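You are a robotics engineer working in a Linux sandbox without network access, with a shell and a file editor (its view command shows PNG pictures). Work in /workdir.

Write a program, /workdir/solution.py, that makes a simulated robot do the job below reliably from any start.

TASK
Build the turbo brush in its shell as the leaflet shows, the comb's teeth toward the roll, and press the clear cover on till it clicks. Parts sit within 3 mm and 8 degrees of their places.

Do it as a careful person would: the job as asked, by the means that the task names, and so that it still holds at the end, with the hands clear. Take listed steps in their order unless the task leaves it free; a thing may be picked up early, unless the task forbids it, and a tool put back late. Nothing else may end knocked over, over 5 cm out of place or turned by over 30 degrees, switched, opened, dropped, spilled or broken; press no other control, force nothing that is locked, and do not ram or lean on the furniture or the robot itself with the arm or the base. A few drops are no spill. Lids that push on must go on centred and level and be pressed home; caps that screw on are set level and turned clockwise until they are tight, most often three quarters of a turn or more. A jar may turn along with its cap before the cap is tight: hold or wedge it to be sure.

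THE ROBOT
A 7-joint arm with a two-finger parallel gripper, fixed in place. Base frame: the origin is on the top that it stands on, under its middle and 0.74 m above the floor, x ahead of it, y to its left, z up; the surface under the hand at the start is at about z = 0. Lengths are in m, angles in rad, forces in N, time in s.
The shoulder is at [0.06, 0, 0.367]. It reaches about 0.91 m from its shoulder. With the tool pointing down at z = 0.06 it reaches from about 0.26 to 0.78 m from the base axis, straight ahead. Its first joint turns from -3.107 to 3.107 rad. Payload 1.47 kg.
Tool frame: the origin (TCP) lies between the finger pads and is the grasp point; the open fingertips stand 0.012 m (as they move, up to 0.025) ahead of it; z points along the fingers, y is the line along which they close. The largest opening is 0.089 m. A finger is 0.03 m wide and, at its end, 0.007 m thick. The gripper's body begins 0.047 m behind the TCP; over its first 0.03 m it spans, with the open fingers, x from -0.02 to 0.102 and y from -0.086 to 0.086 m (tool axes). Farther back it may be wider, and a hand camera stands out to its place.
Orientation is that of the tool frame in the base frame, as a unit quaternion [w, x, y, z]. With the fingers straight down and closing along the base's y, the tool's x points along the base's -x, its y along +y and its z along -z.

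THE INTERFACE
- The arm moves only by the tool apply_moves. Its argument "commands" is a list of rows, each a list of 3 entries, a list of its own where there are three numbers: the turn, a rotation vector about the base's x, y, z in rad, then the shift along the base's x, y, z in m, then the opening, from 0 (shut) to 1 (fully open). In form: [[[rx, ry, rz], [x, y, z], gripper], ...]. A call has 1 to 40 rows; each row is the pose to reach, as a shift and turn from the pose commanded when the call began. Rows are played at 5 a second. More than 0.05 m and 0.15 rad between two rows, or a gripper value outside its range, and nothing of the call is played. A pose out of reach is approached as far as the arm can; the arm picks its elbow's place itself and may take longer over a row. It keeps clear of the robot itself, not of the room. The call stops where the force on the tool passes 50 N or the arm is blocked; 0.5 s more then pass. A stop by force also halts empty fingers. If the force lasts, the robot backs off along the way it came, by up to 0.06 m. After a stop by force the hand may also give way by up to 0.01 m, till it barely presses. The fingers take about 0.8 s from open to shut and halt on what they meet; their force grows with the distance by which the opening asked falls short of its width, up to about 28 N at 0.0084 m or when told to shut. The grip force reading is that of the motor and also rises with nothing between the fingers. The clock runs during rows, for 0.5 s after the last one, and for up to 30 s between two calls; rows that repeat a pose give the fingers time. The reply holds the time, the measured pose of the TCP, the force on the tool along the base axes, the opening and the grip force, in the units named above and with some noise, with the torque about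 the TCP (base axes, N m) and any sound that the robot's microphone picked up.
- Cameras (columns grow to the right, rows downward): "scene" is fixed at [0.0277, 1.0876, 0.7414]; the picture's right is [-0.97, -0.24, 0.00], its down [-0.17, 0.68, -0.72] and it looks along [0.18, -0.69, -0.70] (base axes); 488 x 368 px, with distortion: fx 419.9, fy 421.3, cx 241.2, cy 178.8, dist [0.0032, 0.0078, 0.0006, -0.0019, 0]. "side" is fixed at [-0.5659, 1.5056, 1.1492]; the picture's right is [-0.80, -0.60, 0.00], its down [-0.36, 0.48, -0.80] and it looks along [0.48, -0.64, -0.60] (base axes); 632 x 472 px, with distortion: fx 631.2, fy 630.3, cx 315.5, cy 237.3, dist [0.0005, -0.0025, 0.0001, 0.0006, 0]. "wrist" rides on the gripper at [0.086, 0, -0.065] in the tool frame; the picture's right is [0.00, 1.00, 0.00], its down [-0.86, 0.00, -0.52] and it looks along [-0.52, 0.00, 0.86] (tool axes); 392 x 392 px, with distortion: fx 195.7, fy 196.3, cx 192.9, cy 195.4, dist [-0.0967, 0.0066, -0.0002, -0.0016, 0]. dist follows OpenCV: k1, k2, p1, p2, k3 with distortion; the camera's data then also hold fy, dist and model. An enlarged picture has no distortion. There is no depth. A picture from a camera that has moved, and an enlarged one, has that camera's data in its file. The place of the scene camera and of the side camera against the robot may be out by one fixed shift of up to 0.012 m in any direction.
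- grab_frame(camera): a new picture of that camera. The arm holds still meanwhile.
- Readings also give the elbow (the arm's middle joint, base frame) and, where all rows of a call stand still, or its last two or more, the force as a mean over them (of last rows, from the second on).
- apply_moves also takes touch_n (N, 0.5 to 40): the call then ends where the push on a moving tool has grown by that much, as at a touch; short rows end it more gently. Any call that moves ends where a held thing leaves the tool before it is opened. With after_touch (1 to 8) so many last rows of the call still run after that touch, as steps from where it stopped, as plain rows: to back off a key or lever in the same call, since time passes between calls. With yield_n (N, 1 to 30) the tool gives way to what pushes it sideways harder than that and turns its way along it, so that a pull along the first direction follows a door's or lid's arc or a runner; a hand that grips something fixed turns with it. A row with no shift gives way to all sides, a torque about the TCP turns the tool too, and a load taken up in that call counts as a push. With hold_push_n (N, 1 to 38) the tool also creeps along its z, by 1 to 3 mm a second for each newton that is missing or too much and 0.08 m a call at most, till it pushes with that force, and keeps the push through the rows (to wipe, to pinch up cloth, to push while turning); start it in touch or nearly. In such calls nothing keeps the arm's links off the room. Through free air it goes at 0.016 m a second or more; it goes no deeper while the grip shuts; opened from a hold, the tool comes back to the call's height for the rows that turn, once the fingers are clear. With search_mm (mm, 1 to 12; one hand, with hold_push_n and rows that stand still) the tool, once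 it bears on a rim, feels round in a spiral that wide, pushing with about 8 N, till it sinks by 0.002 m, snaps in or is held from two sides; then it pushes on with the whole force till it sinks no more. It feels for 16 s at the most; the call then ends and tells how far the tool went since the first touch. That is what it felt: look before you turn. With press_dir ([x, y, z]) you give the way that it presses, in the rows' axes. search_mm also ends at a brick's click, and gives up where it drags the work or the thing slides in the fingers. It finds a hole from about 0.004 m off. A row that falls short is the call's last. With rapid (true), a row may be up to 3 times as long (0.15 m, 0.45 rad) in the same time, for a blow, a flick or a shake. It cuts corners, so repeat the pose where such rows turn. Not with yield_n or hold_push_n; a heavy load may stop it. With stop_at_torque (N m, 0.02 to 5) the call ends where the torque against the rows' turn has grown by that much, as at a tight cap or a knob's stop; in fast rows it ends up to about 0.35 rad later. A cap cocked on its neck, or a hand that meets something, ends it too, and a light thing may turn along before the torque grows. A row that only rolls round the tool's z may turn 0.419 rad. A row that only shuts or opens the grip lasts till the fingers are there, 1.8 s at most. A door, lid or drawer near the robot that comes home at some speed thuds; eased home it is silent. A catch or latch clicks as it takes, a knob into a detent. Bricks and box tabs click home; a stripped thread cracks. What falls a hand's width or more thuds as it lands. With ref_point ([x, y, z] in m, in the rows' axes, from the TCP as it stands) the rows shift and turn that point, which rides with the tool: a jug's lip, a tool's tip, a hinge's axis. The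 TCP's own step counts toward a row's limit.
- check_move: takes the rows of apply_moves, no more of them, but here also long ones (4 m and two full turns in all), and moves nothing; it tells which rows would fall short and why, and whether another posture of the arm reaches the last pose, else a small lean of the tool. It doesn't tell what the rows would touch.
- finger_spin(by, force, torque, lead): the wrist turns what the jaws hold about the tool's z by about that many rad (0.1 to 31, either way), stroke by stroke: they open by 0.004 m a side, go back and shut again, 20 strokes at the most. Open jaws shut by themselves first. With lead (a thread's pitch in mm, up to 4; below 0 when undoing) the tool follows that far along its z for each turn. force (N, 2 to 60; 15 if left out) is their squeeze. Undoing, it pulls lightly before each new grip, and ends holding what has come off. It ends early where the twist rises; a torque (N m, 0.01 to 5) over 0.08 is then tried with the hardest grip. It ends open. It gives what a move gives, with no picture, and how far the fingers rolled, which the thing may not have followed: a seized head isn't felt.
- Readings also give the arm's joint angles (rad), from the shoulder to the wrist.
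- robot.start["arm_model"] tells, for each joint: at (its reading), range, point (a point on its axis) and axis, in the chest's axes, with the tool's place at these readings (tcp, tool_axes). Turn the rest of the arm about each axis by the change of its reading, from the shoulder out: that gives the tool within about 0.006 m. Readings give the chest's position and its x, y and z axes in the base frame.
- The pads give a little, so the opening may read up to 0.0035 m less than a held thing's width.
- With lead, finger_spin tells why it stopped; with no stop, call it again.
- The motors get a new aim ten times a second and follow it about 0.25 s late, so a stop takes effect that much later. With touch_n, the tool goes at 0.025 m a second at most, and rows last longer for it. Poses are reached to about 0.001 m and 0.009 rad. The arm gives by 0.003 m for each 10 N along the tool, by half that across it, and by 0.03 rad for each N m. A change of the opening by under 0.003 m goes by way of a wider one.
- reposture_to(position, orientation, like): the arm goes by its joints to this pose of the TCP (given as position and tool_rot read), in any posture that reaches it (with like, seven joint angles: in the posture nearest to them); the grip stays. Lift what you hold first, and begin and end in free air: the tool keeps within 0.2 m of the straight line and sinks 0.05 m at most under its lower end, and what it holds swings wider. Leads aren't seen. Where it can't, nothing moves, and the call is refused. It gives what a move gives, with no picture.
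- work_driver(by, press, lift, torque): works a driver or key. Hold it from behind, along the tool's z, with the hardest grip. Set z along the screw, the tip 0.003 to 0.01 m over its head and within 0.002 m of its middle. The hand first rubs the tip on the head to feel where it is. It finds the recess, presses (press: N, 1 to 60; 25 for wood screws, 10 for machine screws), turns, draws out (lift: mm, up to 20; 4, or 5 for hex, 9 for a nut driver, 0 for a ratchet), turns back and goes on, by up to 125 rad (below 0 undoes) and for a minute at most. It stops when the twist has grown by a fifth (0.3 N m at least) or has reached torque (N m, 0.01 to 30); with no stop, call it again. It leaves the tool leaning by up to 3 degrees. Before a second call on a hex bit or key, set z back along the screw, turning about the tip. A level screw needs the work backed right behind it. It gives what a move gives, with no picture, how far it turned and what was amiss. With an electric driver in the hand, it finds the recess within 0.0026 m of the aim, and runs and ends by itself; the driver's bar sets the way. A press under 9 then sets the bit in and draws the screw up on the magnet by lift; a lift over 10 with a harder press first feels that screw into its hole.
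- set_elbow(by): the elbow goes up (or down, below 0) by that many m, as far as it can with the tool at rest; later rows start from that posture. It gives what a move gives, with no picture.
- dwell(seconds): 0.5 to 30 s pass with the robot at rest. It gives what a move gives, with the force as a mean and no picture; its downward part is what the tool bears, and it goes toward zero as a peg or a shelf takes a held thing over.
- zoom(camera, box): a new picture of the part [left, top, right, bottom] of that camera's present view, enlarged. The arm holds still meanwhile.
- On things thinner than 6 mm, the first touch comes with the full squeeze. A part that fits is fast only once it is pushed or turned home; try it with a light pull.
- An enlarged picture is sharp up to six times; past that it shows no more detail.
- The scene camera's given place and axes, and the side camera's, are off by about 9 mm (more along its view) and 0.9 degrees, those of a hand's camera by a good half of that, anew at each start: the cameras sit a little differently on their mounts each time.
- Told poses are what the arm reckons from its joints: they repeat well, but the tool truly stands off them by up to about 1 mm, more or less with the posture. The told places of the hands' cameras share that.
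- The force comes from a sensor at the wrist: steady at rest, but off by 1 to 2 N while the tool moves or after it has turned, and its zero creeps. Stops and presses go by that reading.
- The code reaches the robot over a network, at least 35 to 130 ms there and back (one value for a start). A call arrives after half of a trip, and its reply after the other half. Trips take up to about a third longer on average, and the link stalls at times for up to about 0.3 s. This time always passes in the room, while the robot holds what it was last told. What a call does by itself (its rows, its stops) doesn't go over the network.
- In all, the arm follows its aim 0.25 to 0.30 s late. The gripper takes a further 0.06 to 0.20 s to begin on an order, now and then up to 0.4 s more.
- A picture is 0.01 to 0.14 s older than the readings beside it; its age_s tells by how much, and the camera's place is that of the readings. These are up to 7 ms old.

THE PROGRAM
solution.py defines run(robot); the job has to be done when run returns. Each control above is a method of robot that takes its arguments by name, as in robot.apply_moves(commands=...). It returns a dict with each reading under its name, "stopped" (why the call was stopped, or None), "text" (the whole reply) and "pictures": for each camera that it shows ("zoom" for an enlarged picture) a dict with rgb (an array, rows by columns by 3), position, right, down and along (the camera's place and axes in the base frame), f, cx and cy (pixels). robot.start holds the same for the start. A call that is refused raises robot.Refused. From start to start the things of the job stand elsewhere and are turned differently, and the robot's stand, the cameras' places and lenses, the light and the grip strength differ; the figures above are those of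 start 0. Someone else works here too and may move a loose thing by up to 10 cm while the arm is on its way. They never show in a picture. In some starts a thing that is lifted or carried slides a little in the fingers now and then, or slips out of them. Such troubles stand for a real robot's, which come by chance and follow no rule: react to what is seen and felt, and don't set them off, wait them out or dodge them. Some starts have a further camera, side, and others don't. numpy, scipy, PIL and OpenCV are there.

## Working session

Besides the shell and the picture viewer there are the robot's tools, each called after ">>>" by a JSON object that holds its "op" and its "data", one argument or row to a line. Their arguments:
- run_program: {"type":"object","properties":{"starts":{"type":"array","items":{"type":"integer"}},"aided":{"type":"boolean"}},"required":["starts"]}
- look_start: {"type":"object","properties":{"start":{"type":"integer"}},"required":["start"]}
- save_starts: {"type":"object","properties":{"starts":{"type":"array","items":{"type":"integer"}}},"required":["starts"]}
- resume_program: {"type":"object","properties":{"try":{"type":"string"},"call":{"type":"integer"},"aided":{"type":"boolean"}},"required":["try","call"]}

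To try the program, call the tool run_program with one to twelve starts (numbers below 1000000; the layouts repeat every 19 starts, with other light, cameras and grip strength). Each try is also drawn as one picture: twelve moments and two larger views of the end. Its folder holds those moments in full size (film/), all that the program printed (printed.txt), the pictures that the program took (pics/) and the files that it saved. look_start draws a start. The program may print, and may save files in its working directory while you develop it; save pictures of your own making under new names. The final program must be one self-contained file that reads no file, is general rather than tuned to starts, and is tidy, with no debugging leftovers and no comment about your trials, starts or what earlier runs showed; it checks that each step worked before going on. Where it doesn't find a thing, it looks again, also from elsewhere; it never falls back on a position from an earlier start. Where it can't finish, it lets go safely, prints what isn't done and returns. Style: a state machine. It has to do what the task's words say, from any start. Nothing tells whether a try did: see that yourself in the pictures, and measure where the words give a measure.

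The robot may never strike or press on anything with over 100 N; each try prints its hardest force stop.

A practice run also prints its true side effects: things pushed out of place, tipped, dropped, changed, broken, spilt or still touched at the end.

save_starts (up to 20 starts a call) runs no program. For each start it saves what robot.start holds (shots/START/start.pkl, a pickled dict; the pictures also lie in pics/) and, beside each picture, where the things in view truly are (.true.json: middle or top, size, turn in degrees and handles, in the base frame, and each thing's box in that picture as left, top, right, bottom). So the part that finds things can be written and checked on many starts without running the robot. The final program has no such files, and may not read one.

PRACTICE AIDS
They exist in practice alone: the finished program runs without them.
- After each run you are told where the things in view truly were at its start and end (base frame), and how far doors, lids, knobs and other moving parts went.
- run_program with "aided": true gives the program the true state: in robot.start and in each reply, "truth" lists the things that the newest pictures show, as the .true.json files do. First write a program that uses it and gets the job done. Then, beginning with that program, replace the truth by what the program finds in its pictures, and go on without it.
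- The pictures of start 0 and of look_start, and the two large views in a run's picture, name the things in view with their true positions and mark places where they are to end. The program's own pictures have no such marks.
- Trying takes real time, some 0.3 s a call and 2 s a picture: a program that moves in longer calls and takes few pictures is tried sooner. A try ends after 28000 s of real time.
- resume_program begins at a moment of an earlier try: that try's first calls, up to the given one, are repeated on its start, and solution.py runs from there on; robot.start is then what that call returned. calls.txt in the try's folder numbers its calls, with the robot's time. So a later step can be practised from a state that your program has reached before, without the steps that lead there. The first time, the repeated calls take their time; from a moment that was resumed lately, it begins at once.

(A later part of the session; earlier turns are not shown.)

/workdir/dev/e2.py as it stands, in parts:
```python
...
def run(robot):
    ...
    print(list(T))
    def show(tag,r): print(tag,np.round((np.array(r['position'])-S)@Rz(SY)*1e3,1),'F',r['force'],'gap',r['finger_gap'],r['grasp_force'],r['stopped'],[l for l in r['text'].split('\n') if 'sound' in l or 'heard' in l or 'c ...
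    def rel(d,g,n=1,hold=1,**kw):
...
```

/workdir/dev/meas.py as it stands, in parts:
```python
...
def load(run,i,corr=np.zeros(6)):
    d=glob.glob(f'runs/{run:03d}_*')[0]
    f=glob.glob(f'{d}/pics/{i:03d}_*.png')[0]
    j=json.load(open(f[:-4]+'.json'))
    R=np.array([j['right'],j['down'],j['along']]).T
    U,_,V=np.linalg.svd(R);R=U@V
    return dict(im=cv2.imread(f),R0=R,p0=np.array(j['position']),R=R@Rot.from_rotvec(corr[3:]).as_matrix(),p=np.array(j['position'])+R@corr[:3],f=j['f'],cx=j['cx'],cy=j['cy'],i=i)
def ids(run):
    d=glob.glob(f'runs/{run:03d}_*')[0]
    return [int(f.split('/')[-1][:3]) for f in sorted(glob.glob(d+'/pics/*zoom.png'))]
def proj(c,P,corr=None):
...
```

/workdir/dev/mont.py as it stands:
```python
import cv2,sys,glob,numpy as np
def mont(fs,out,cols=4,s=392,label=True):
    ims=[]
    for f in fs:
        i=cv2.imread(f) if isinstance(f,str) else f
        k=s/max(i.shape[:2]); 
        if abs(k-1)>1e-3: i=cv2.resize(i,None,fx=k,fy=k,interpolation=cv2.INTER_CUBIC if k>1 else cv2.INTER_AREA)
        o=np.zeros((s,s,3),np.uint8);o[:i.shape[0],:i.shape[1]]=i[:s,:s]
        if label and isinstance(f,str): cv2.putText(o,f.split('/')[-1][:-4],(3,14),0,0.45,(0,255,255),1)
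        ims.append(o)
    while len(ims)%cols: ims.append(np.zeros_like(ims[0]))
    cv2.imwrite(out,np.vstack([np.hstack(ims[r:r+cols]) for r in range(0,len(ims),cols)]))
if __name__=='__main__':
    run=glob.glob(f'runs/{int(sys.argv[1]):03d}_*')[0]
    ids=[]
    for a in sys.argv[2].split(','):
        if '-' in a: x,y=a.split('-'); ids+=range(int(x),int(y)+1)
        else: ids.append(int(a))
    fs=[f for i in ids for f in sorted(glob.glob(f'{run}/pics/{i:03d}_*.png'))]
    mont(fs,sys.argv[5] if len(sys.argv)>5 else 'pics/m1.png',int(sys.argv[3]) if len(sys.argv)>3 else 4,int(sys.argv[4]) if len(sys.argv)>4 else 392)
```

View /workdir/pics/m1.png

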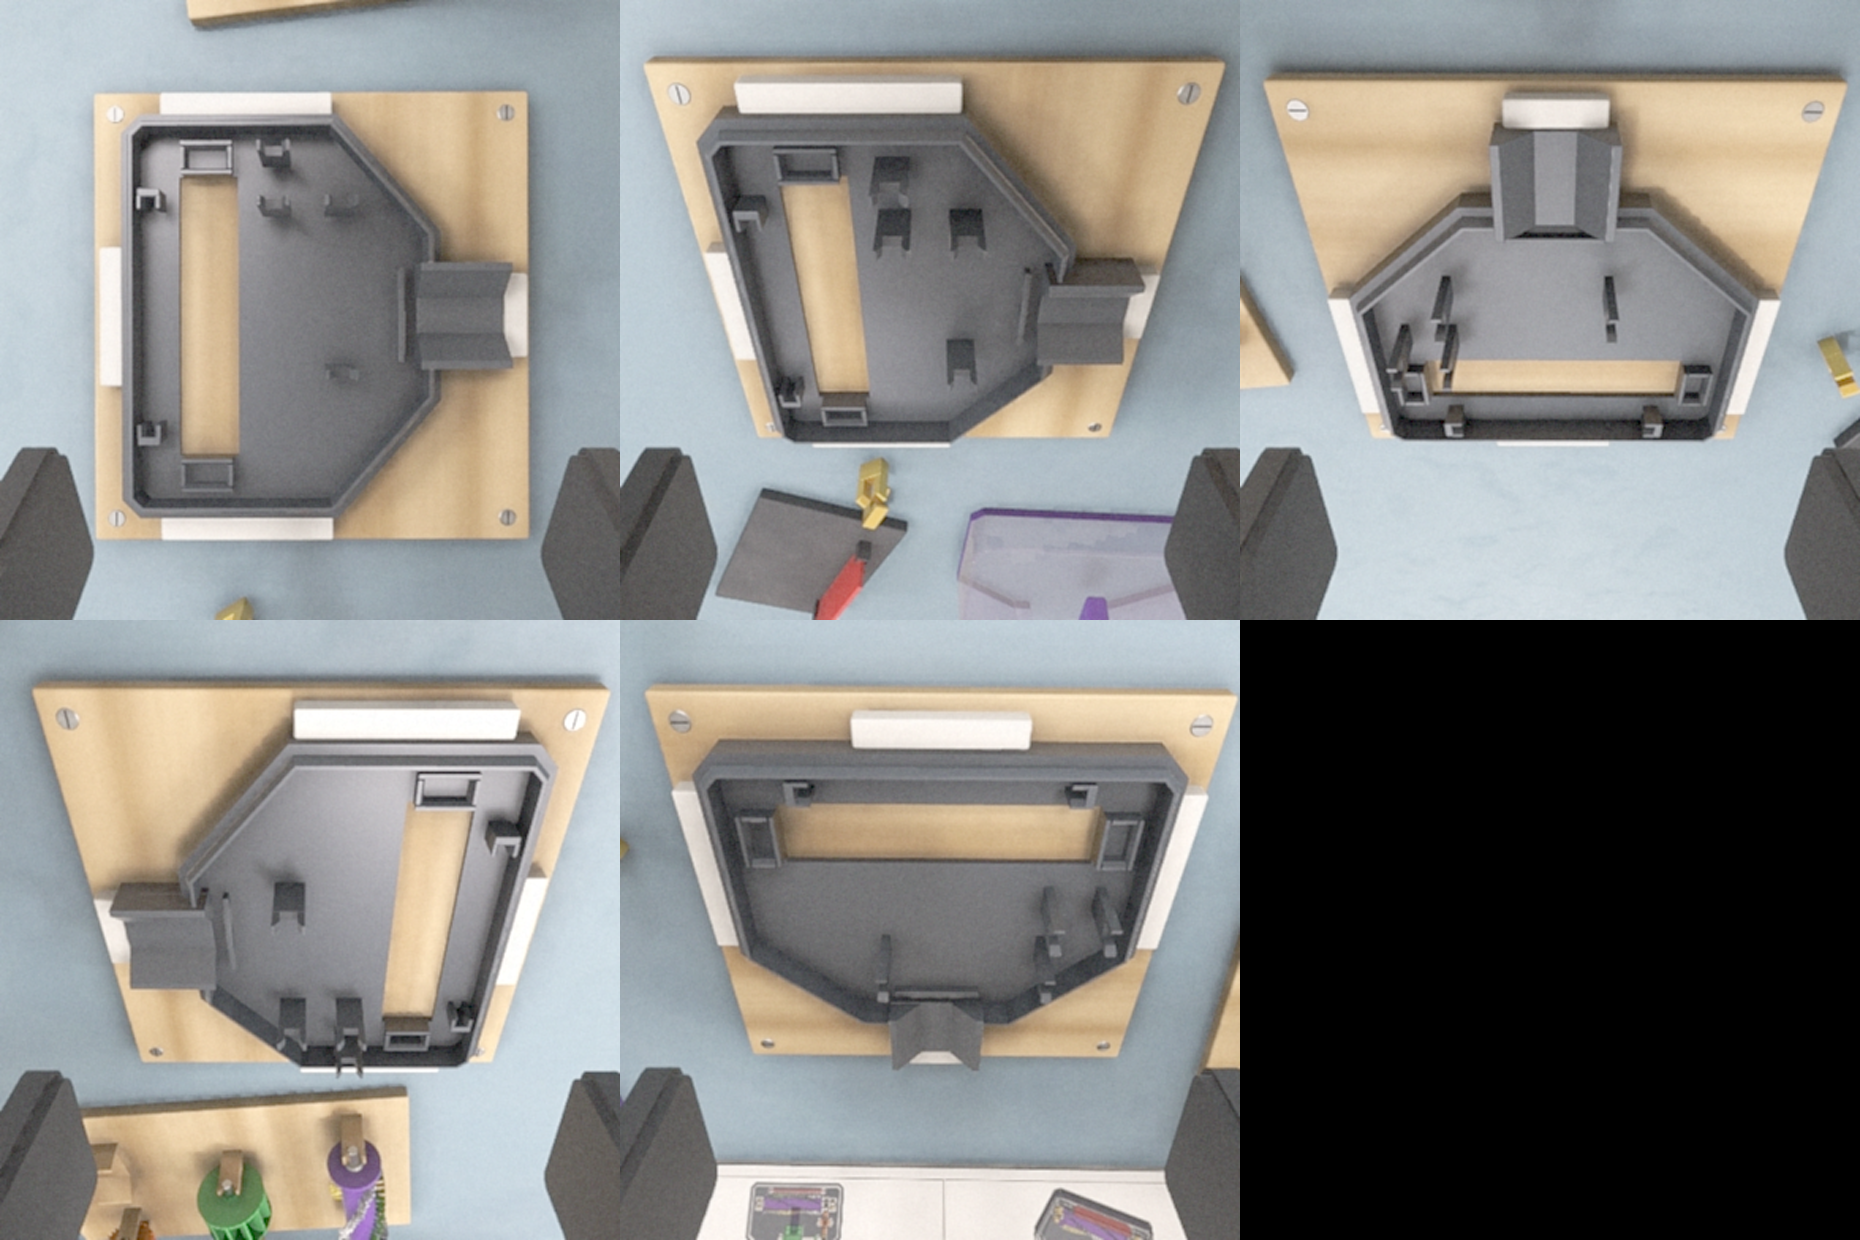

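```bash
mkdir -p /workdir/dev/src; cd /workdir/dev/src; cat > 00_head.py <<'EOF'
"""Builds the turbo brush in its shell and presses the clear cover on.

Every thing of the job is a model made of convex solids. The hand camera finds each one by its
colours and edges; a planner picks a grip that clears the surroundings both where the part lies and
where it goes. A state machine takes the parts in the leaflet's order and checks each step by touch
and by sight.

Lengths are in mm and poses are 4 x 4 matrices; only the class Arm speaks the robot's units.
"""
import itertools

import cv2
import numpy as np
from scipy.ndimage import gaussian_filter1d
from scipy.spatial import ConvexHull
from scipy.spatial.transform import Rotation
EOF
cat > 10_geometry.py <<'EOF'


# ---------------------------------------------------------------------------------------------
# Poses and solids
# ---------------------------------------------------------------------------------------------

def shift(x=0.0, y=0.0, z=0.0):
    pose = np.eye(4)
    pose[:3, 3] = x, y, z
    return pose


def turn(axis, degrees):
    """Rotation about the axis 'x', 'y' or 'z'."""
    i, j = {'x': (1, 2), 'y': (2, 0), 'z': (0, 1)}[axis]
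    cos, sin = np.cos(np.radians(degrees)), np.sin(np.radians(degrees))
    pose = np.eye(4)
    pose[i, i], pose[i, j], pose[j, i], pose[j, j] = cos, -sin, sin, cos
    return pose


def twist(step):
    """Pose of a shift and a rotation vector, given as six numbers."""
    pose = shift(*step[:3])
    pose[:3, :3] = Rotation.from_rotvec(step[3:]).as_matrix()
    return pose


def untwist(pose):
    return np.r_[pose[:3, 3], Rotation.from_matrix(pose[:3, :3]).as_rotvec()]


def inverse(pose):
    result = np.eye(4)
    result[:3, :3] = pose[:3, :3].T
    result[:3, 3] = -pose[:3, 3] @ pose[:3, :3]
    return result


def carry(pose, points):
    return np.asarray(points, float) @ pose[:3, :3].T + pose[:3, 3]


def unit(vectors):
    return vectors / np.maximum(np.linalg.norm(vectors, axis=-1, keepdims=True), 1e-9)


def heading(pose):
    """Direction of the pose's x axis, seen from above, in degrees."""
    return np.degrees(np.arctan2(pose[1, 0], pose[0, 0]))


def box(xs, ys, zs):
    return np.array(list(itertools.product(xs, ys, zs)), float)


def prism(axis, ends, outline):
    """A convex outline drawn out along an axis; it lists the two other coordinates in order."""
    return np.vstack([np.insert(np.array(outline, float), 'xyz'.index(axis), end, axis=1) for end in ends])


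def rod(axis, ends, diameter, sides=20):
    angles = np.arange(sides) * 2 * np.pi / sides
    radius = diameter / 2 * (1 + (np.pi / sides) ** 2 / 6)
    return prism(axis, ends, radius * np.c_[np.cos(angles), np.sin(angles)])


def both_sides(solids, axis='x'):
    """The solids and their mirror images."""
    sign = np.where(np.arange(3) == 'xyz'.index(axis), -1, 1)
    return list(solids) + [solid * sign for solid in solids]


def moved(pose, solids):
    return [carry(pose, solid) for solid in solids]


def inset(path, depth):
    """The open path, moved to its left by depth."""
    along = unit(np.diff(np.array(path, float), axis=0))
    left = np.c_[-along[:, 1], along[:, 0]]
    before, after = np.vstack([left[:1], left]), np.vstack([left, left[-1:]])
    return path + depth * (before + after) / (1 + (before * after).sum(1))[:, None]


def walls(path, profile):
    """Solids that follow the path with a cross-section of (depth to the left, height) corners."""
    rings = [np.insert(inset(path, depth), 2, height, axis=1) for depth, height in profile]
    return [np.vstack([ring[i:i + 2] for ring in rings]) for i in range(len(path) - 1)]


class Model:
    """A union of coloured convex solids, with points sampled along its edges and over its faces."""

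    def __init__(self, step, **solids_by_colour):
        self.step = step
        self.solids = [solid for solids in solids_by_colour.values() for solid in solids]
        self.colours = np.array([colour for colour, solids in solids_by_colour.items() for _ in solids])
        self.corners = np.vstack(self.solids)
        self.centre = (self.corners.min(0) + self.corners.max(0)) / 2
        self.radius = np.linalg.norm(self.corners - self.centre, axis=1).max()
        self.balls = np.array([np.r_[solid.mean(0), np.linalg.norm(solid - solid.mean(0), axis=1).max()]
                               for solid in self.solids])
        self.planes, edges, faces = zip(*(self._sample(index) for index in range(len(self.solids))))
        self.first_plane = np.cumsum([0] + [len(planes) for planes in self.planes[:-1]])
        self.all_planes = np.vstack(self.planes)
        self.edges = self._true_edges(np.vstack(edges), np.repeat(self.colours, [len(e) for e in edges]))
        self.sharp = (self.edges[:, 2] * self.edges[:, 3]).sum(1) < 0.9
        skin = np.vstack(faces)
        exposed = self.distance(skin[:, 0] + 0.2 * skin[:, 1]) > 0
        self.skin = skin[exposed]
        self.skin_colour = np.repeat(self.colours, [len(f) for f in faces])[exposed]
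        self.cloud = np.vstack([self.skin[:, 0], self.edges[self.sharp, 0]])

    def _sample(self, index):
        """Planes of a solid, its edge samples (point, direction, two normals, two ways across the
        faces) and its face samples (point, normal)."""
        solid = self.solids[index]
        hull = ConvexHull(solid)
        face = (np.abs(hull.equations[:, None] - hull.equations).max(2) < 1e-3).argmax(1)
        normals = hull.equations[:, :3]
        edges, faces = [], []
        for i, k in itertools.product(range(len(face)), range(3)):
            j = hull.neighbors[i, k]
            if face[i] < face[j]:
                start, end = solid[np.delete(hull.simplices[i], k)]
                along = unit(end - start)
                across = np.cross(along, normals[[i, j]])
                across *= np.sign((across * normals[[j, i]]).sum(1))[:, None]
                count = int(np.ceil(np.linalg.norm(end - start) / self.step))
                edges += [[start + (end - start) * (n + 0.5) / count, along, normals[i], normals[j], *across]
                          for n in range(count)]
        triangles = solid[hull.simplices]
        sides = triangles[:, 1:] - triangles[:, :1]
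        area = np.linalg.norm(np.cross(sides[:, 0], sides[:, 1]), axis=1) / 2
        count = int(area.sum() / self.step ** 2 / 2) + 4
        which = np.searchsorted(np.cumsum(area), (np.arange(count) + 0.5) / count * area.sum())
        mix = np.outer(np.arange(count), [0.7549, 0.5698]) % 1
        mix = np.where(mix.sum(1, keepdims=True) > 1, 1 - mix, mix)
        faces = np.stack([triangles[which, 0] + (mix[:, :, None] * sides[which]).sum(1), normals[which]], 1)
        return hull.equations[np.unique(face)], np.array(edges), faces

    def _true_edges(self, edges, colours):
        """Leaves out the edges that are buried, and the seams where like-coloured faces run on."""
        point = edges[:, 0]
        keep = np.zeros(len(edges), bool)
        for side in (0, 1):
            keep |= self.distance(point - 0.1 * edges[:, 4 + side] + 0.05 * edges[:, 2 + side]) > 0
        for side in (0, 1):
            beyond, out = point + 0.3 * edges[:, 4 + side], 0.1 * edges[:, 2 + side]
            under = self._distances(beyond - out)
            keep &= ~((under.min(1) < 0) & (self.colours[under.argmin(1)] == colours)
                      & (self.distance(beyond + out) > 0) & ((edges[:, 2] * edges[:, 3]).sum(1) < 0.9))
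        return edges[keep]

    def _distances(self, points):
        heights = points @ self.all_planes[:, :3].T + self.all_planes[:, 3]
        return np.maximum.reduceat(heights, self.first_plane, axis=1)

    def distance(self, points):
        """A lower bound of the distance of each point from the model; negative inside it."""
        return self._distances(points).min(1)

    def hides(self, points, eye):
        """Which points the model hides from the eye."""
        rays = points - eye
        lengths = np.linalg.norm(rays, axis=1)
        rays = rays / lengths[:, None]
        to_balls = self.balls[:, :3] - eye
        near = (to_balls ** 2).sum(1) - (rays @ to_balls.T) ** 2 < self.balls[:, 3] ** 2
        hidden = np.zeros(len(points), bool)
        for index in np.flatnonzero(near.any(0)):
            chosen = np.flatnonzero(near[:, index] & ~hidden)
            planes = self.planes[index]
            rate = rays[chosen] @ planes[:, :3].T + 1e-12
            crossing = -(planes[:, :3] @ eye + planes[:, 3] + 0.03) / rate
            enter = np.where(rate < 0, crossing, 0).max(1)
            leave = np.where(rate > 0, crossing, np.inf).min(1)
            hidden[chosen] = enter < np.minimum(leave, lengths[chosen] - 0.2)
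        return hidden

    def outline(self, eye):
        """Points and directions of the edges that face the eye."""
        facing = (self.edges[:, 2:4] * (eye - self.edges[:, :1])).sum(2) > 0
        return self.edges[np.where(self.sharp, facing.any(1), facing.sum(1) == 1), :2]


class Body:
    """A model in a pose: in the base frame, or in the tool frame while it is held."""

    def __init__(self, model, pose, held=False):
        self.model, self.pose, self.held = model, pose, held

    def pose_in(self, view):
        return view.tool @ self.pose if self.held else self.pose
EOF
cat > 30_vision.py <<'EOF'


# ---------------------------------------------------------------------------------------------
# Fitting models to pictures
# ---------------------------------------------------------------------------------------------

class View:
    """An undistorted picture, the camera that took it, and the hand as it stood then."""

    def __init__(self, picture, camera_error, tool=None, hand=None):
        self.image = picture['rgb'].astype(np.float32)
        self.size = np.array(self.image.shape[1::-1])
        self.focal, self.middle = picture['f'], np.array([picture['cx'], picture['cy']])
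        self.told = told_camera(picture)
        self.camera_error, self.tool, self.hand = camera_error, tool, hand

    @property
    def camera(self):
        return self.told @ self.camera_error

    def project(self, points):
        local = carry(inverse(self.camera), points)
        depth = np.maximum(local[..., 2], 1.0)
        return local[..., :2] / depth[..., None] * self.focal + self.middle, depth

    def on_level(self, pixels, height):
        """Where the rays through the pixels meet a level plane."""
        camera = self.camera
        rays = (np.asarray(pixels) - self.middle) / self.focal @ camera[:3, :2].T + camera[:3, 2]
        return camera[:3, 3] + rays * (height - camera[2, 3]) / np.minimum(rays[..., 2:], -1e-3)

    def sees(self, points, bodies, margin=3):
        """Which points lie in the picture with neither the hand nor one of the bodies in front."""
        pixels, _ = self.project(points)
        seen = np.all((pixels > margin) & (pixels < self.size - 1 - margin), axis=1)
        for body in bodies + [self.hand] * (self.hand is not None):
            if seen.any():
                back = inverse(body.pose_in(self))
                seen[seen] = ~body.model.hides(carry(back, points[seen]), carry(back, self.camera[:3, 3]))
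        return seen

    def edges_of(self, body, others):
        """The body's visible edge points, their pixels, the picture's normals there, and mm per pixel."""
        pose = body.pose_in(self)
        outline = body.model.outline(carry(inverse(pose), self.camera[:3, 3]))
        points, along = carry(pose, outline[:, 0]), outline[:, 1] @ pose[:3, :3].T
        seen = self.sees(points, [body] + others)
        points, along = points[seen], along[seen]
        pixels, depth = self.project(points)
        tangent = unit(self.project(points + 0.1 * along)[0] - pixels)
        return points, pixels, tangent[:, ::-1] * [1, -1], depth / self.focal

    def edges_near(self, pixels, normals, span):
        """The four clearest edges on a line across each pixel: their offsets and clearness, 0 to 1."""
        steps = np.arange(-span, span + 1)
        line = pixels[:, None] + steps[:, None] * normals[:, None]
        sideways = 1.5 * normals[:, None, ::-1] * [1, -1]
        profile = sum(sample(self.image, line + k * sideways) for k in (-1, 0, 1)) / 3
        slope = np.linalg.norm(gaussian_filter1d(profile, 1.0, axis=1, order=1, mode='nearest'), axis=2)
        before, here, after = slope[:, :-2], slope[:, 1:-1], slope[:, 2:]
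        contrast = np.where((here > before) & (here >= after), here / np.sqrt(profile[:, 1:-1].mean(2) + 20), 0)
        offsets = steps[1:-1] + (after - before) / np.maximum(4 * here - 2 * (before + after), 1e-6)
        best = np.argsort(-contrast, axis=1)[:, :4]
        contrast = np.take_along_axis(contrast, best, 1)
        clearness = contrast ** 4 / (contrast ** 4 + 0.25 ** 4) * np.minimum(0.5 + contrast / 3, 1)
        return np.where(contrast > 0, np.take_along_axis(offsets, best, 1), 0), clearness


def told_camera(picture):
    pose = shift(*1000 * np.array(picture['position']))
    axes = np.array([picture['right'], picture['down'], picture['along']]).T
    pose[:3, :3] = Rotation.from_matrix(axes).as_matrix()
    return pose


def sample(image, pixels):
    return cv2.remap(image, pixels.astype(np.float32), None, cv2.INTER_LINEAR, borderMode=cv2.BORDER_REPLICATE)


def edge_terms(view, body, others, reach):
    """For each visible edge point: how it moves across its edge with the body's pose and with the
    camera's, the picture's edges within reach (all in mm), their clearness and the blur."""
    points, pixels, normals, scale = view.edges_of(body, others)
    if len(points) < 4:
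        return None
    offsets, clearness = view.edges_near(pixels, normals, int(np.clip(reach / np.median(scale), 2, 50)) + 2)
    camera = view.camera
    local = carry(inverse(camera), points)
    across = np.c_[normals, -(normals * local[:, :2]).sum(1) / local[:, 2]]
    to_body = inverse(body.pose_in(view)) @ camera
    by_body = across @ to_body[:3, :3].T
    rates = np.c_[by_body, np.cross(carry(to_body, local), by_body), -across, -np.cross(local, across)]
    return rates, offsets * scale[:, None], clearness, np.hypot(0.2, 0.6 * scale)


def refine(bodies, views, others=(), reach=3.0, doubt=None, camera_doubt=None):
    """Moves the bodies till their edges lie on those of the pictures.

    doubt tells for each body how far off its present pose may be (three shifts and three turns
    about its own axes, in mm and degrees). With camera_doubt the camera's error is fitted too."""
    count = 6 * len(bodies)
    doubts = list(doubt or [(20, 20, 20, 20, 20, 20)] * len(bodies)) + [camera_doubt or (1e-6,) * 6]
    stiffness = (np.array(doubts) * [1, 1, 1, *[np.pi / 180] * 3]).ravel() ** -2.0
    total = np.zeros(count + 6)
    for width in np.geomspace(reach, 0.5, int(np.log2(reach / 0.5) * 1.3) + 2):
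        rows = []
        for view, (index, body) in itertools.product(views, enumerate(bodies)):
            terms = edge_terms(view, body, [b for b in [*bodies, *others] if b is not body], width * 1.5)
            if terms:
                rates = np.zeros((len(terms[0]), count + 6))
                rates[:, 6 * index:6 * index + 6], rates[:, count:] = terms[0][:, :6], terms[0][:, 6:]
                rows.append((rates, *terms[1:], np.full(len(rates), body.model.step / 8)))
        if not rows:
            return
        rates, offsets, clearness, blur, share = (np.concatenate(column) for column in zip(*rows))
        step = np.zeros(count + 6)
        for spread in np.geomspace(width / 1.5, width / 4, 6):
            sigma = np.hypot(spread, blur)
            match = clearness * np.exp(-0.5 * ((offsets - (rates @ step)[:, None]) / sigma[:, None]) ** 2)
            match *= (share / sigma ** 2 / (match.sum(1) + 0.25))[:, None]
            step = np.linalg.solve((rates.T * match.sum(1)) @ rates + np.diag(stiffness),
                                   rates.T @ (match * offsets).sum(1) - stiffness * total)
        total += step
        for index, body in enumerate(bodies):
            body.pose = body.pose @ twist(step[6 * index:6 * index + 6])
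        if camera_doubt:
            views[0].camera_error[:] = views[0].camera_error @ twist(step[count:])


def edge_support(body, views, others=()):
    """The share of the body's visible edges that the pictures bear out, and their length in mm."""
    hits = []
    for view in views:
        terms = edge_terms(view, body, list(others), 1.0)
        if terms:
            _, offsets, clearness, blur = terms
            hits += list((clearness * np.exp(-0.5 * (offsets / (1.5 * blur[:, None])) ** 2)).max(1))
    return (float(np.mean(hits)) if hits else 0.0), len(hits) * body.model.step
EOF
cat > ../devlib.py <<'EOF'
import glob,json,pickle,sys,time
for f in sorted(glob.glob('/workdir/dev/src/*.py')): exec(compile(open(f).read(),f,'exec'))
from mont import mont
np.set_printoptions(suppress=True,precision=2,linewidth=200)
MOUNT=shift(86.3,0,-65); MOUNT[:3,:3]=np.array([[0,1,0],[-0.8559,0,-0.5172],[-0.5172,0,0.8559]]).T
MOUNT[:3,:3]=Rotation.from_matrix(MOUNT[:3,:3]).as_matrix()
def rundir(run): return glob.glob(f'/workdir/runs/{run:03d}_*')[0]
def zooms(run): return [int(f.split('/')[-1].split('_')[0]) for f in sorted(glob.glob(rundir(run)+'/pics/*zoom.png'))]
def pic(run,i):
    f=glob.glob(f'{rundir(run)}/pics/{i:03d}_*.png')[0]
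    j=json.load(open(f[:-4]+'.json')); j['rgb']=cv2.imread(f)[...,::-1].copy(); return j
def mkview(run,i,err,hand=None):
    p=pic(run,i); v=View(p,err,told_camera(p)@inverse(MOUNT),hand); v.i=i; return v
def draw(view,bodies,others=(),k=2,gamma=0.6,col=None):
    im=(255*(view.image[...,::-1]/255)**gamma).astype(np.uint8); im=cv2.resize(im,None,fx=k,fy=k,interpolation=cv2.INTER_CUBIC)
    for n,b in enumerate(bodies):
        _,px,_,_=view.edges_of(b,[o for o in [*bodies,*others] if o is not b and o is not view.hand])
        for u,v in (px+0.5)*k-0.5: cv2.circle(im,(int(round(u*16)),int(round(v*16))),12,col or [(0,0,255),(0,255,0),(255,0,255),(0,255,255),(255,255,0)][n%5],-1,cv2.LINE_AA,4)
    return im
def fit_shape(fn,P,step,sets,fixed=(),iters=(1.0,0.7,0.5,0.4,0.3),sig=1.0,free_cam=False,verbose=True):
    """sets: list of (pose, held, views, others). fits the parameters P and the poses"""
    P=dict(P); names=[k for k in P if k not in fixed]; poses=[s[0].copy() for s in sets]; P0=dict(P)
    errs=[]
    for s in sets:
        if not any(s[2][0].camera_error is e for e in errs): errs.append(s[2][0].camera_error)
    for width in iters:
        m=Model(step,**fn(**P)); V=m.corners
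        dV=np.stack([(np.vstack([s for ss in fn(**{**P,k:P[k]+0.01}).values() for s in ss])-V)/0.01 for k in names],-1)
        # express each edge point by two corners of one solid
        E=m.edges; D=np.zeros((len(E),3,len(names))); done=np.zeros(len(E),bool); o=0
        for s in m.solids:
            rel=s[None]-E[:,None,0]; t=(rel*E[:,None,1]).sum(2); on=np.linalg.norm(rel-t[...,None]*E[:,None,1],axis=2)<1e-5
            sup=((rel*E[:,None,2]).sum(2).max(1)<1e-3)&((rel*E[:,None,3]).sum(2).max(1)<1e-3)
            ta=np.where(on&(t<0),t,-1e9); tb=np.where(on&(t>0),t,1e9); a=ta.argmax(1); b=tb.argmin(1); ta=ta.max(1); tb=tb.min(1)
            ok=(ta>-1e8)&(tb<1e8)&~done&sup; w=(tb/(tb-ta))[:,None,None]
            D[ok]=(w*dV[o+a]+(1-w)*dV[o+b])[ok]; done|=ok; o+=len(s)
        from scipy.spatial import cKDTree
        tree=cKDTree(E[:,0]); n=len(names); N=n+6*len(sets)+6*len(errs); rows=[]
        for si,(s,pose) in enumerate(zip(sets,poses)):
            b=Body(m,pose,s[1]); ei=[e is s[2][0].camera_error for e in errs].index(True)
            for v in s[2]:
                t=edge_terms(v,b,list(s[3]),width*1.5)
                if not t: continue
                pts=carry(inverse(b.pose_in(v)),v.edges_of(b,list(s[3]))[0]); idx=tree.query(pts)[1]
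                R=np.zeros((len(pts),N)); R[:,:n]=np.einsum('ni,nik->nk',t[0][:,:3],D[idx]); R[:,n+6*si:n+6*si+6]=t[0][:,:6]
                k=n+6*len(sets)+6*ei; R[:,k:k+6]=t[0][:,6:]
                rows.append((R,*t[1:]))
        R,off,cl,blur=(np.concatenate(c) for c in zip(*rows))
        stiff=np.r_[np.full(n,sig**-2),np.tile([.01,.01,.01,30,30,30],len(sets)),np.tile([.05,.05,.05,3e3,3e3,3e3] if free_cam else [1e9]*3+[1e14]*3,len(errs))]
        x=np.zeros(N); tot=np.zeros(N); tot[:n]=[P[k]-P0[k] for k in names]
        for spread in np.geomspace(width/1.5,width/4,8):
            sg=np.hypot(spread,blur*0.8); M=cl*np.exp(-0.5*((off-(R@x)[:,None])/sg[:,None])**2); M*=(step/8/sg**2/(M.sum(1)+0.25))[:,None]
            H=(R.T*M.sum(1))@R+np.diag(stiff); x=np.linalg.solve(H,R.T@(M*off).sum(1)-stiff*tot)
        for k,d in zip(names,x): P[k]+=d
        poses=[p@twist(x[n+6*i:n+6*i+6]) for i,p in enumerate(poses)]
        for i,e in enumerate(errs): e[:]=e@twist(x[n+6*len(sets)+6*i:][:6])
    sd=np.sqrt(np.diag(np.linalg.inv(H)))
    if verbose: print(', '.join(f'{k}={P[k]:.2f}(±{s:.2f},{P[k]-P0[k]:+.1f})' for k,s in zip(names,sd)))
    return P,poses
EOF
cat > ../g_shell.py <<'EOF'
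from devlib import *
def fork(t,w,nw,z0,zb,zc,zt,ct):
    return both_sides([prism('x',(-t,t),[(nw,z0),(w,z0),(w,zt),(nw+ct,zt),(nw,zc)])],'y')+[box((-t,t),(-nw,nw),(z0,zb))]
def shell(ox,oy,c1,sy,bx,by,lo,li,lz,tz,fz,wx,wy0,wy1,sx,scy,sox,soy,six,siy,sz,sch,scz,cx0,cx1,cx2,ccy,cw,ci,cz,cch,g1,g2,gy,t1,t2,ty,ft,fw,fn,fzb,fzc,fzt,fct,rx,ry0,ry1,rz,kx,ky0,ky1,kz,kv,kf,kb,z0):
    path=np.array([(0,-oy),(ox-c1,-oy),(ox,-oy+c1),(ox,sy),(bx,by),(kx,by)])
    inner=inset(path,li)
    half=walls(path,[(0,z0),(0,lz),(lo,lz),(lo,z0)])+walls(path,[(lo,z0),(lo,tz),(li,tz),(li,z0)])
    half+=[prism('z',(z0,fz),[(0,inner[0][1]),inner[1],inner[2],(inner[2][0],wy0),(0,wy0)]),box((wx,inner[2][0]),(wy0,wy1),(z0,fz)),
           prism('z',(z0,fz),[(0,wy1),(inner[2][0],wy1),inner[3],inner[4],(0,inner[4][1])])]
    sock=both_sides([prism('y',(-soy,soy),[(six,fz),(sox,fz),(sox,sz),(six+sch,sz),(six,scz)])])+both_sides([prism('x',(-sox,sox),[(siy,fz),(soy,fz),(soy,sz),(siy+sch,sz),(siy,scz)])],'y')
    half+=moved(shift(sx,scy),sock)
    half+=moved(shift(0,ccy),both_sides([prism('x',(cx0,cx1),[(ci,fz),(cw,fz),(cw,cz),(ci+cch,cz),(ci,cz-2*cch)])],'y')+[box((cx1,cx2),(-cw,cw),(fz,cz))])
    half+=[prism('y',(ky0,ky1),[(kf,z0),(kx,z0),(kx,kz),(kv,kz),(kf,kb)])]
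    S=both_sides(half)+[box((-kf,kf),(ky0,ky1),(z0,kb)),box((-rx,rx),(ry0,ry1),(fz,rz))]
    for x,y in ((g1,gy),(g2,gy),(t1,ty),(t2,ty)): S+=moved(shift(x,y),fork(ft,fw,fn,fz,fzb,fzc,fzt,fct))
    return dict(dark=S)
PS=dict(ox=86,oy=82,c1=8,sy=10,bx=36,by=54,lo=2.8,li=5,lz=22,tz=26,fz=13,wx=60.5,wy0=-58.5,wy1=-33.5,sx=67.5,scy=-45.8,sox=6.75,soy=10.75,six=4.4,siy=8.4,sz=21,sch=1.2,scz=19,cx0=45,cx1=50.5,cx2=53.5,ccy=-69.5,cw=4.5,ci=1.9,cz=26,cch=1.2,g1=-67,g2=-46,gy=-16,t1=-46,t2=23,ty=11.2,ft=2,fw=6.3,fn=3.3,fzb=32,fzc=39,fzt=42,fct=2.4,rx=19.5,ry0=36.4,ry1=39,rz=17.5,kx=21.8,ky0=44,ky1=82,kz=30,kv=18.7,kf=7.3,kb=18.5,z0=9)
def board(bx,by0,by1,bz,sx0,sx1,sy0,sy1,sz,fx,fy0,fy1,kx,ky0,ky1,scx,scy0,scy1,scd,scz):
    scr=[carry(shift(scx,y),rod('z',(bz,scz),scd,16)) for y in (scy0,scy1)]
    return dict(wood=[box((-bx,bx),(by0,by1),(0,bz))],white=both_sides([box((sx0,sx1),(sy0,sy1),(bz,sz))])+[box((-fx,fx),(fy0,fy1),(bz,sz)),box((-kx,kx),(ky0,ky1),(bz,sz))],grey=both_sides(scr))
PB=dict(bx=100,by0=-98,by1=96,bz=9,sx0=86.6,sx1=96.6,sy0=-66,sy1=8,sz=16,fx=30,fy0=-92.6,fy1=-82.6,kx=18,ky0=82.6,ky1=92.6,scx=90,scy0=-88,scy1=86,scd=8,scz=9.6)
if __name__=='__main__':
    c=np.load('/workdir/dev/c6.npy'); err=twist(np.r_[c[:3]*1e3,c[3:6]])
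    V=[mkview(6,i,err) for i in zooms(6)]
    t=time.time(); S=Body(Model(2.0,**shell(**PS)),twist(np.r_[c[6:9]*1e3,c[9:]])); B=Body(Model(3.0,**board(**PB)),S.pose.copy()); print(time.time()-t,len(S.model.edges),len(S.model.skin))
    t=time.time(); refine([S,B],V,camera_doubt=(4,4,4,1,1,1),reach=2); print(time.time()-t)
    print(untwist(S.pose)*[1,1,1,1e3,1e3,1e3],untwist(B.pose)*[1,1,1,1e3,1e3,1e3],untwist(err)*[1,1,1,1e3,1e3,1e3],edge_support(S,V,[B]),edge_support(B,V,[S]))
    PB,(B.pose,)=fit_shape(board,PB,3.0,[(B.pose,False,V,[S])],fixed=('bz','by0'),free_cam=True); B.model=Model(3.0,**board(**PB))
    PS,(S.pose,)=fit_shape(shell,PS,1.5,[(S.pose,False,V,[B])],fixed=('oy','fz','z0'),free_cam=True); S.model=Model(2.0,**shell(**PS))
    print(untwist(S.pose)*[1,1,1,1e3,1e3,1e3],untwist(B.pose)*[1,1,1,1e3,1e3,1e3],untwist(err)*[1,1,1,1e3,1e3,1e3],edge_support(S,V,[B]),edge_support(B,V,[S]))
    pickle.dump((PS,PB,S.pose,B.pose,err),open('/workdir/dev/shell.pkl','wb'))
    mont([draw(v,[S,B]) for v in V if v.i in (3,4,15,16,41,42)],'/workdir/pics/m1.png',3,660)
EOF
cd /workdir/dev; python3 g_shell.py
```

```text
0.40946435928344727 3702 8236
1.7045748233795166
[504.19 108.2   -0.28  -2.34   1.52   7.13] [504.07 108.16   0.06  -0.4    0.21   5.64] [-2.5  -1.88 -2.13 -0.97  1.14 -4.52] (0.5614808298046272, 79336.0) (0.6869621458069033, 19185.0)
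bx=100.46(±0.22,+0.5), by1=96.88(±0.43,+0.9), sx0=88.00(±0.19,+1.4), sx1=97.02(±0.21,+0.4), sy0=-65.80(±0.09,+0.2), sy1=8.36(±0.24,+0.4), sz=18.47(±0.04,+2.5), fx=29.99(±0.08,-0.0), fy0=-92.62(±0.04,-0.0), fy1=-83.42(±0.05,-0.8), kx=18.05(±0.07,+0.1), ky0=83.21(±0.40,+0.6), ky1=92.92(±0.42,+0.3), scx=90.76(±0.20,+0.8), scy0=-88.35(±0.05,-0.3), scy1=87.39(±0.41,+1.4), scd=7.15(±0.04,-0.8), scz=10.19(±0.05,+0.6)
ox=86.68(±0.20,+0.7), c1=8.10(±0.04,+0.1), sy=10.79(±0.22,+0.8), bx=36.42(±0.09,+0.4), by=54.99(±0.32,+1.0), lo=3.68(±0.02,+0.9), li=5.88(±0.02,+0.9), lz=21.18(±0.04,-0.8), tz=25.56(±0.04,-0.4), wx=61.71(±0.14,+1.2), wy0=-58.74(±0.06,-0.2), wy1=-32.63(±0.12,+0.9), sx=67.80(±0.16,+0.3), scy=-45.71(±0.09,+0.1), sox=6.19(±0.02,-0.6), soy=10.94(±0.03,+0.2), six=4.22(±0.03,-0.2), siy=8.91(±0.04,+0.5), sz=20.25(±0.04,-0.8), sch=2.04(±0.03,+0.8), scz=18.63(±0.05,-0.4), cx0=45.74(±0.11,+0.7), cx1=50.92(±0.13,+0.4), cx2=53.81(±0.13,+0.3), ccy=-68.92(±0.04,+0.6), cw=4.55(±0.03,+0.1), ci=2.00(±0.03,+0.1), cz=26.25(±0.06,+0.2), cch=1.34(±0.04,+0.1), g1=-67.48(±0.16,-0.5), g2=-45.81(±0.11,+0.2), gy=-15.48(±0.16,+0.5), t1=-45.85(±0.11,+0.2), t2=22.97(±0.06,-0.0), ty=11.72(±0.22,+0.5), ft=1.96(±0.01,-0.0), fw=6.39(±0.02,+0.1), fn=3.44(±0.02,+0.1), fzb=33.17(±0.07,+1.2), fzc=39.35(±0.10,+0.4), fzt=42.41(±0.08,+0.4), fct=1.78(±0.04,-0.6), rx=19.95(±0.08,+0.5), ry0=38.25(±0.28,+1.8), ry1=40.10(±0.28,+1.1), rz=16.89(±0.06,-0.6), kx=22.07(±0.05,+0.3), ky0=45.36(±0.30,+1.4), ky1=83.21(±0.38,+1.2), kz=29.27(±0.06,-0.7), kv=18.92(±0.05,+0.2), kf=7.41(±0.03,+0.1), kb=17.66(±0.05,-0.8)
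[504.15 107.5    0.21  -1.24   0.08   9.15] [504.09 107.62  -0.22   0.98  -0.05   5.56] [-2.96 -1.79 -3.35 -0.78  2.97 -7.45] (0.6941402732112318, 81778.0) (0.7910305620756237, 19659.0)
```

View /workdir/pics/m1.png

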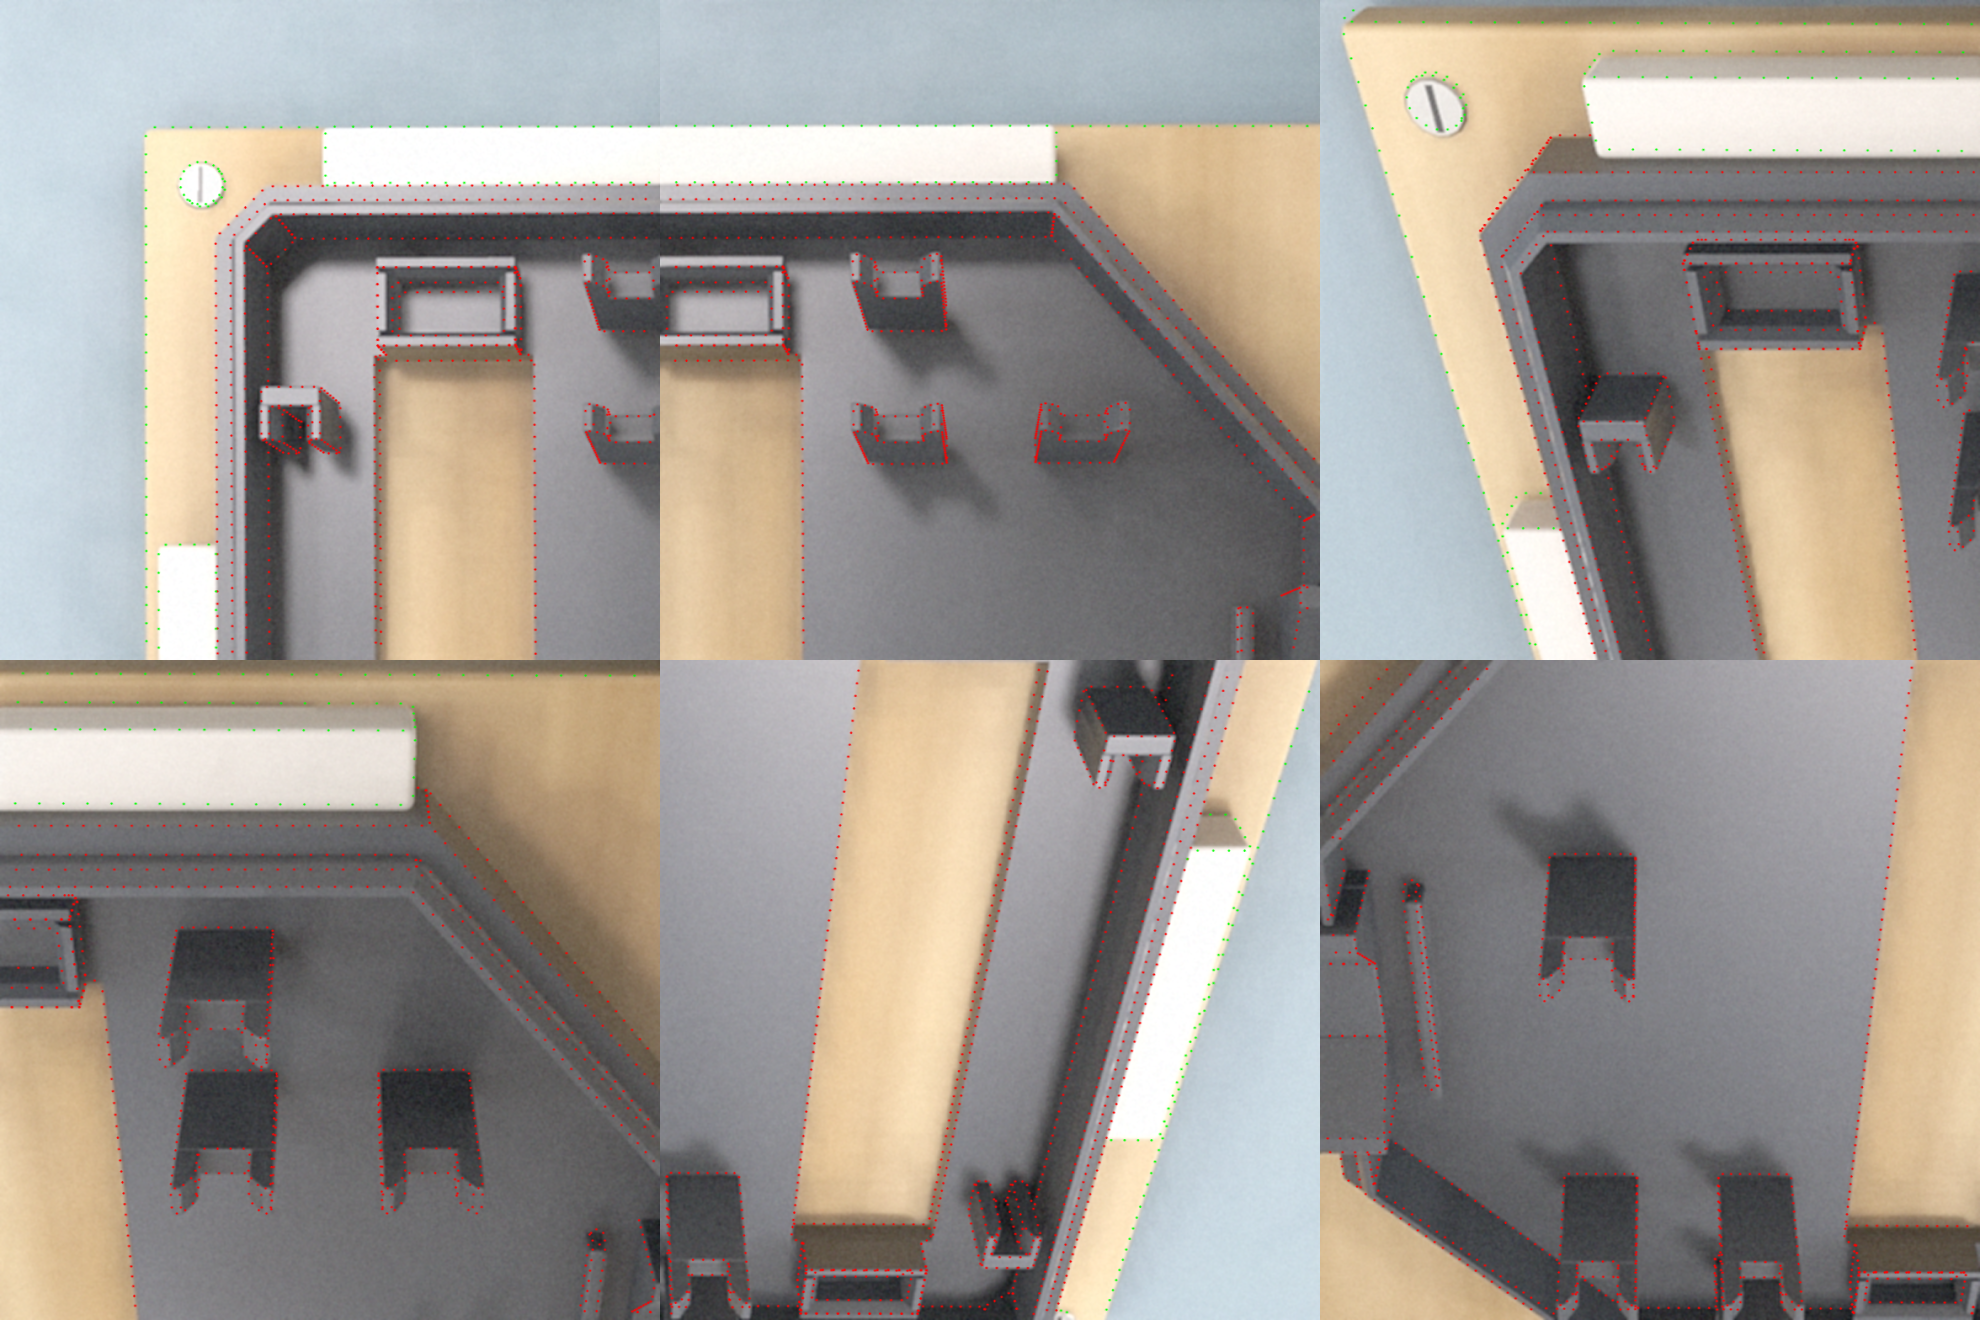

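```bash
cd /workdir/dev; cat > g_shell2.py <<'EOF'
from g_shell import *
import g_shell
PS,PB,sp,bp,err=pickle.load(open('/workdir/dev/shell.pkl','rb'))
V=[mkview(6,i,err) for i in zooms(6)]
G=[V[i:i+10] for i in range(0,50,10)]
k=86/PS['ox']
for n in PS:
    if n in ('sy','by','wy0','wy1','scy','ccy','gy','ty','ry0','ry1','ky0','ky1'): PS[n]=(PS[n]+82)*k-82
    elif n not in('oy','fz','z0') and not n.endswith('z') and n not in('fzb','fzc','fzt','kb'): PS[n]*=k
PS['ox']=86
B=Body(Model(3.0,**board(**PB)),bp); S=Body(Model(2.0,**shell(**PS)),sp)
sets=[]
for g in G:
    s=Body(S.model,sp.copy()); refine([s],g,[B],reach=2); sets.append((s.pose,False,g,[Body(B.model,s.pose)]))
PS,poses=fit_shape(shell,PS,1.5,sets,fixed=('oy','fz','ox'),iters=(.7,.5,.4,.3,.3))
for p in poses: print(untwist(p)*[1,1,1,1e3,1e3,1e3])
S.model=Model(2.0,**shell(**PS))
# board with the shell's own poses held
def both(**P): 
    d=board(**P); d.update(shell(**PS)); return d
PB,poses=fit_shape(both,PB,2.0,[(p,False,g,[]) for p,g in zip(poses,G)],iters=(1,.7,.5,.4,.3))
pickle.dump((PS,PB,poses,err),open('/workdir/dev/shell2.pkl','wb'))
M=Model(1.0,**both(**PB))
ims=[]
for gi,vi in ((0,8),(1,6),(2,2),(3,4),(4,1),(4,8)):
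    ims.append(draw(G[gi][vi],[Body(M,poses[gi])]))
mont(ims,'/workdir/pics/m1.png',3,660)
EOF
python3 g_shell2.py
```

```text
c1=8.06(±0.03,+0.0), sy=10.04(±0.03,-0.0), bx=36.02(±0.03,-0.1), by=54.04(±0.03,+0.1), lo=4.55(±0.02,+0.9), li=6.25(±0.01,+0.4), lz=20.97(±0.04,-0.2), tz=26.86(±0.02,+1.3), wx=61.15(±0.04,-0.1), wy0=-58.88(±0.02,+0.0), wy1=-33.03(±0.02,-0.0), sx=67.27(±0.02,+0.0), scy=-46.04(±0.02,-0.0), sox=6.15(±0.02,+0.0), soy=10.88(±0.02,+0.0), six=3.75(±0.03,-0.4), siy=8.44(±0.03,-0.4), sz=19.99(±0.03,-0.3), sch=2.45(±0.03,+0.4), scz=17.49(±0.08,-1.1), cx0=45.40(±0.03,+0.0), cx1=50.56(±0.05,+0.0), cx2=53.43(±0.04,+0.0), ccy=-69.02(±0.03,-0.0), cw=4.53(±0.03,+0.0), ci=1.98(±0.03,+0.0), cz=25.92(±0.05,-0.3), cch=1.33(±0.04,+0.0), g1=-67.01(±0.03,-0.1), g2=-45.50(±0.02,-0.1), gy=-16.01(±0.02,-0.0), t1=-45.49(±0.02,+0.0), t2=22.77(±0.02,-0.0), ty=10.98(±0.03,-0.0), ft=1.96(±0.01,+0.0), fw=6.34(±0.01,-0.0), fn=3.43(±0.02,+0.0), fzb=32.74(±0.05,-0.4), fzc=38.87(±0.07,-0.5), fzt=41.93(±0.05,-0.5), fct=1.75(±0.04,-0.0), rx=19.74(±0.06,-0.1), ry0=37.35(±0.03,+0.0), ry1=39.11(±0.04,-0.0), rz=16.74(±0.06,-0.1), kx=21.92(±0.02,+0.0), ky0=44.35(±0.04,-0.0), ky1=81.89(±0.05,-0.0), kz=28.86(±0.05,-0.4), kv=18.76(±0.02,-0.0), kf=7.34(±0.02,-0.0), kb=17.38(±0.05,-0.3), z0=8.90(±0.05,-0.1)
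[504.14 108.06   2.8    5.4    0.64   7.92]
[502.78 108.24   2.1   -2.45   2.22   8.84]
[504.11 109.5    2.    -0.52   0.41   9.85]
[505.4  108.16   1.92  -0.05  -0.93   9.43]
[504.18 106.89   1.92  -2.29   1.37  10.05]
bx=99.74(±0.02,-0.7), by0=-97.77(±0.02,+0.2), by1=95.68(±0.02,-1.2), bz=8.25(±0.02,-0.8), sx0=86.81(±0.04,-1.2), sx1=96.37(±0.02,-0.7), sy0=-65.89(±0.06,-0.1), sy1=7.80(±0.05,-0.6), sz=17.53(±0.03,-0.9), fx=29.80(±0.05,-0.2), fy0=-92.49(±0.03,+0.1), fy1=-82.79(±0.07,+0.6), kx=17.94(±0.06,-0.1), ky0=82.07(±0.06,-1.1), ky1=91.78(±0.04,-1.1), scx=90.08(±0.03,-0.7), scy0=-88.14(±0.05,+0.2), scy1=86.24(±0.04,-1.2), scd=7.09(±0.04,-0.1), scz=9.54(±0.06,-0.7)
```

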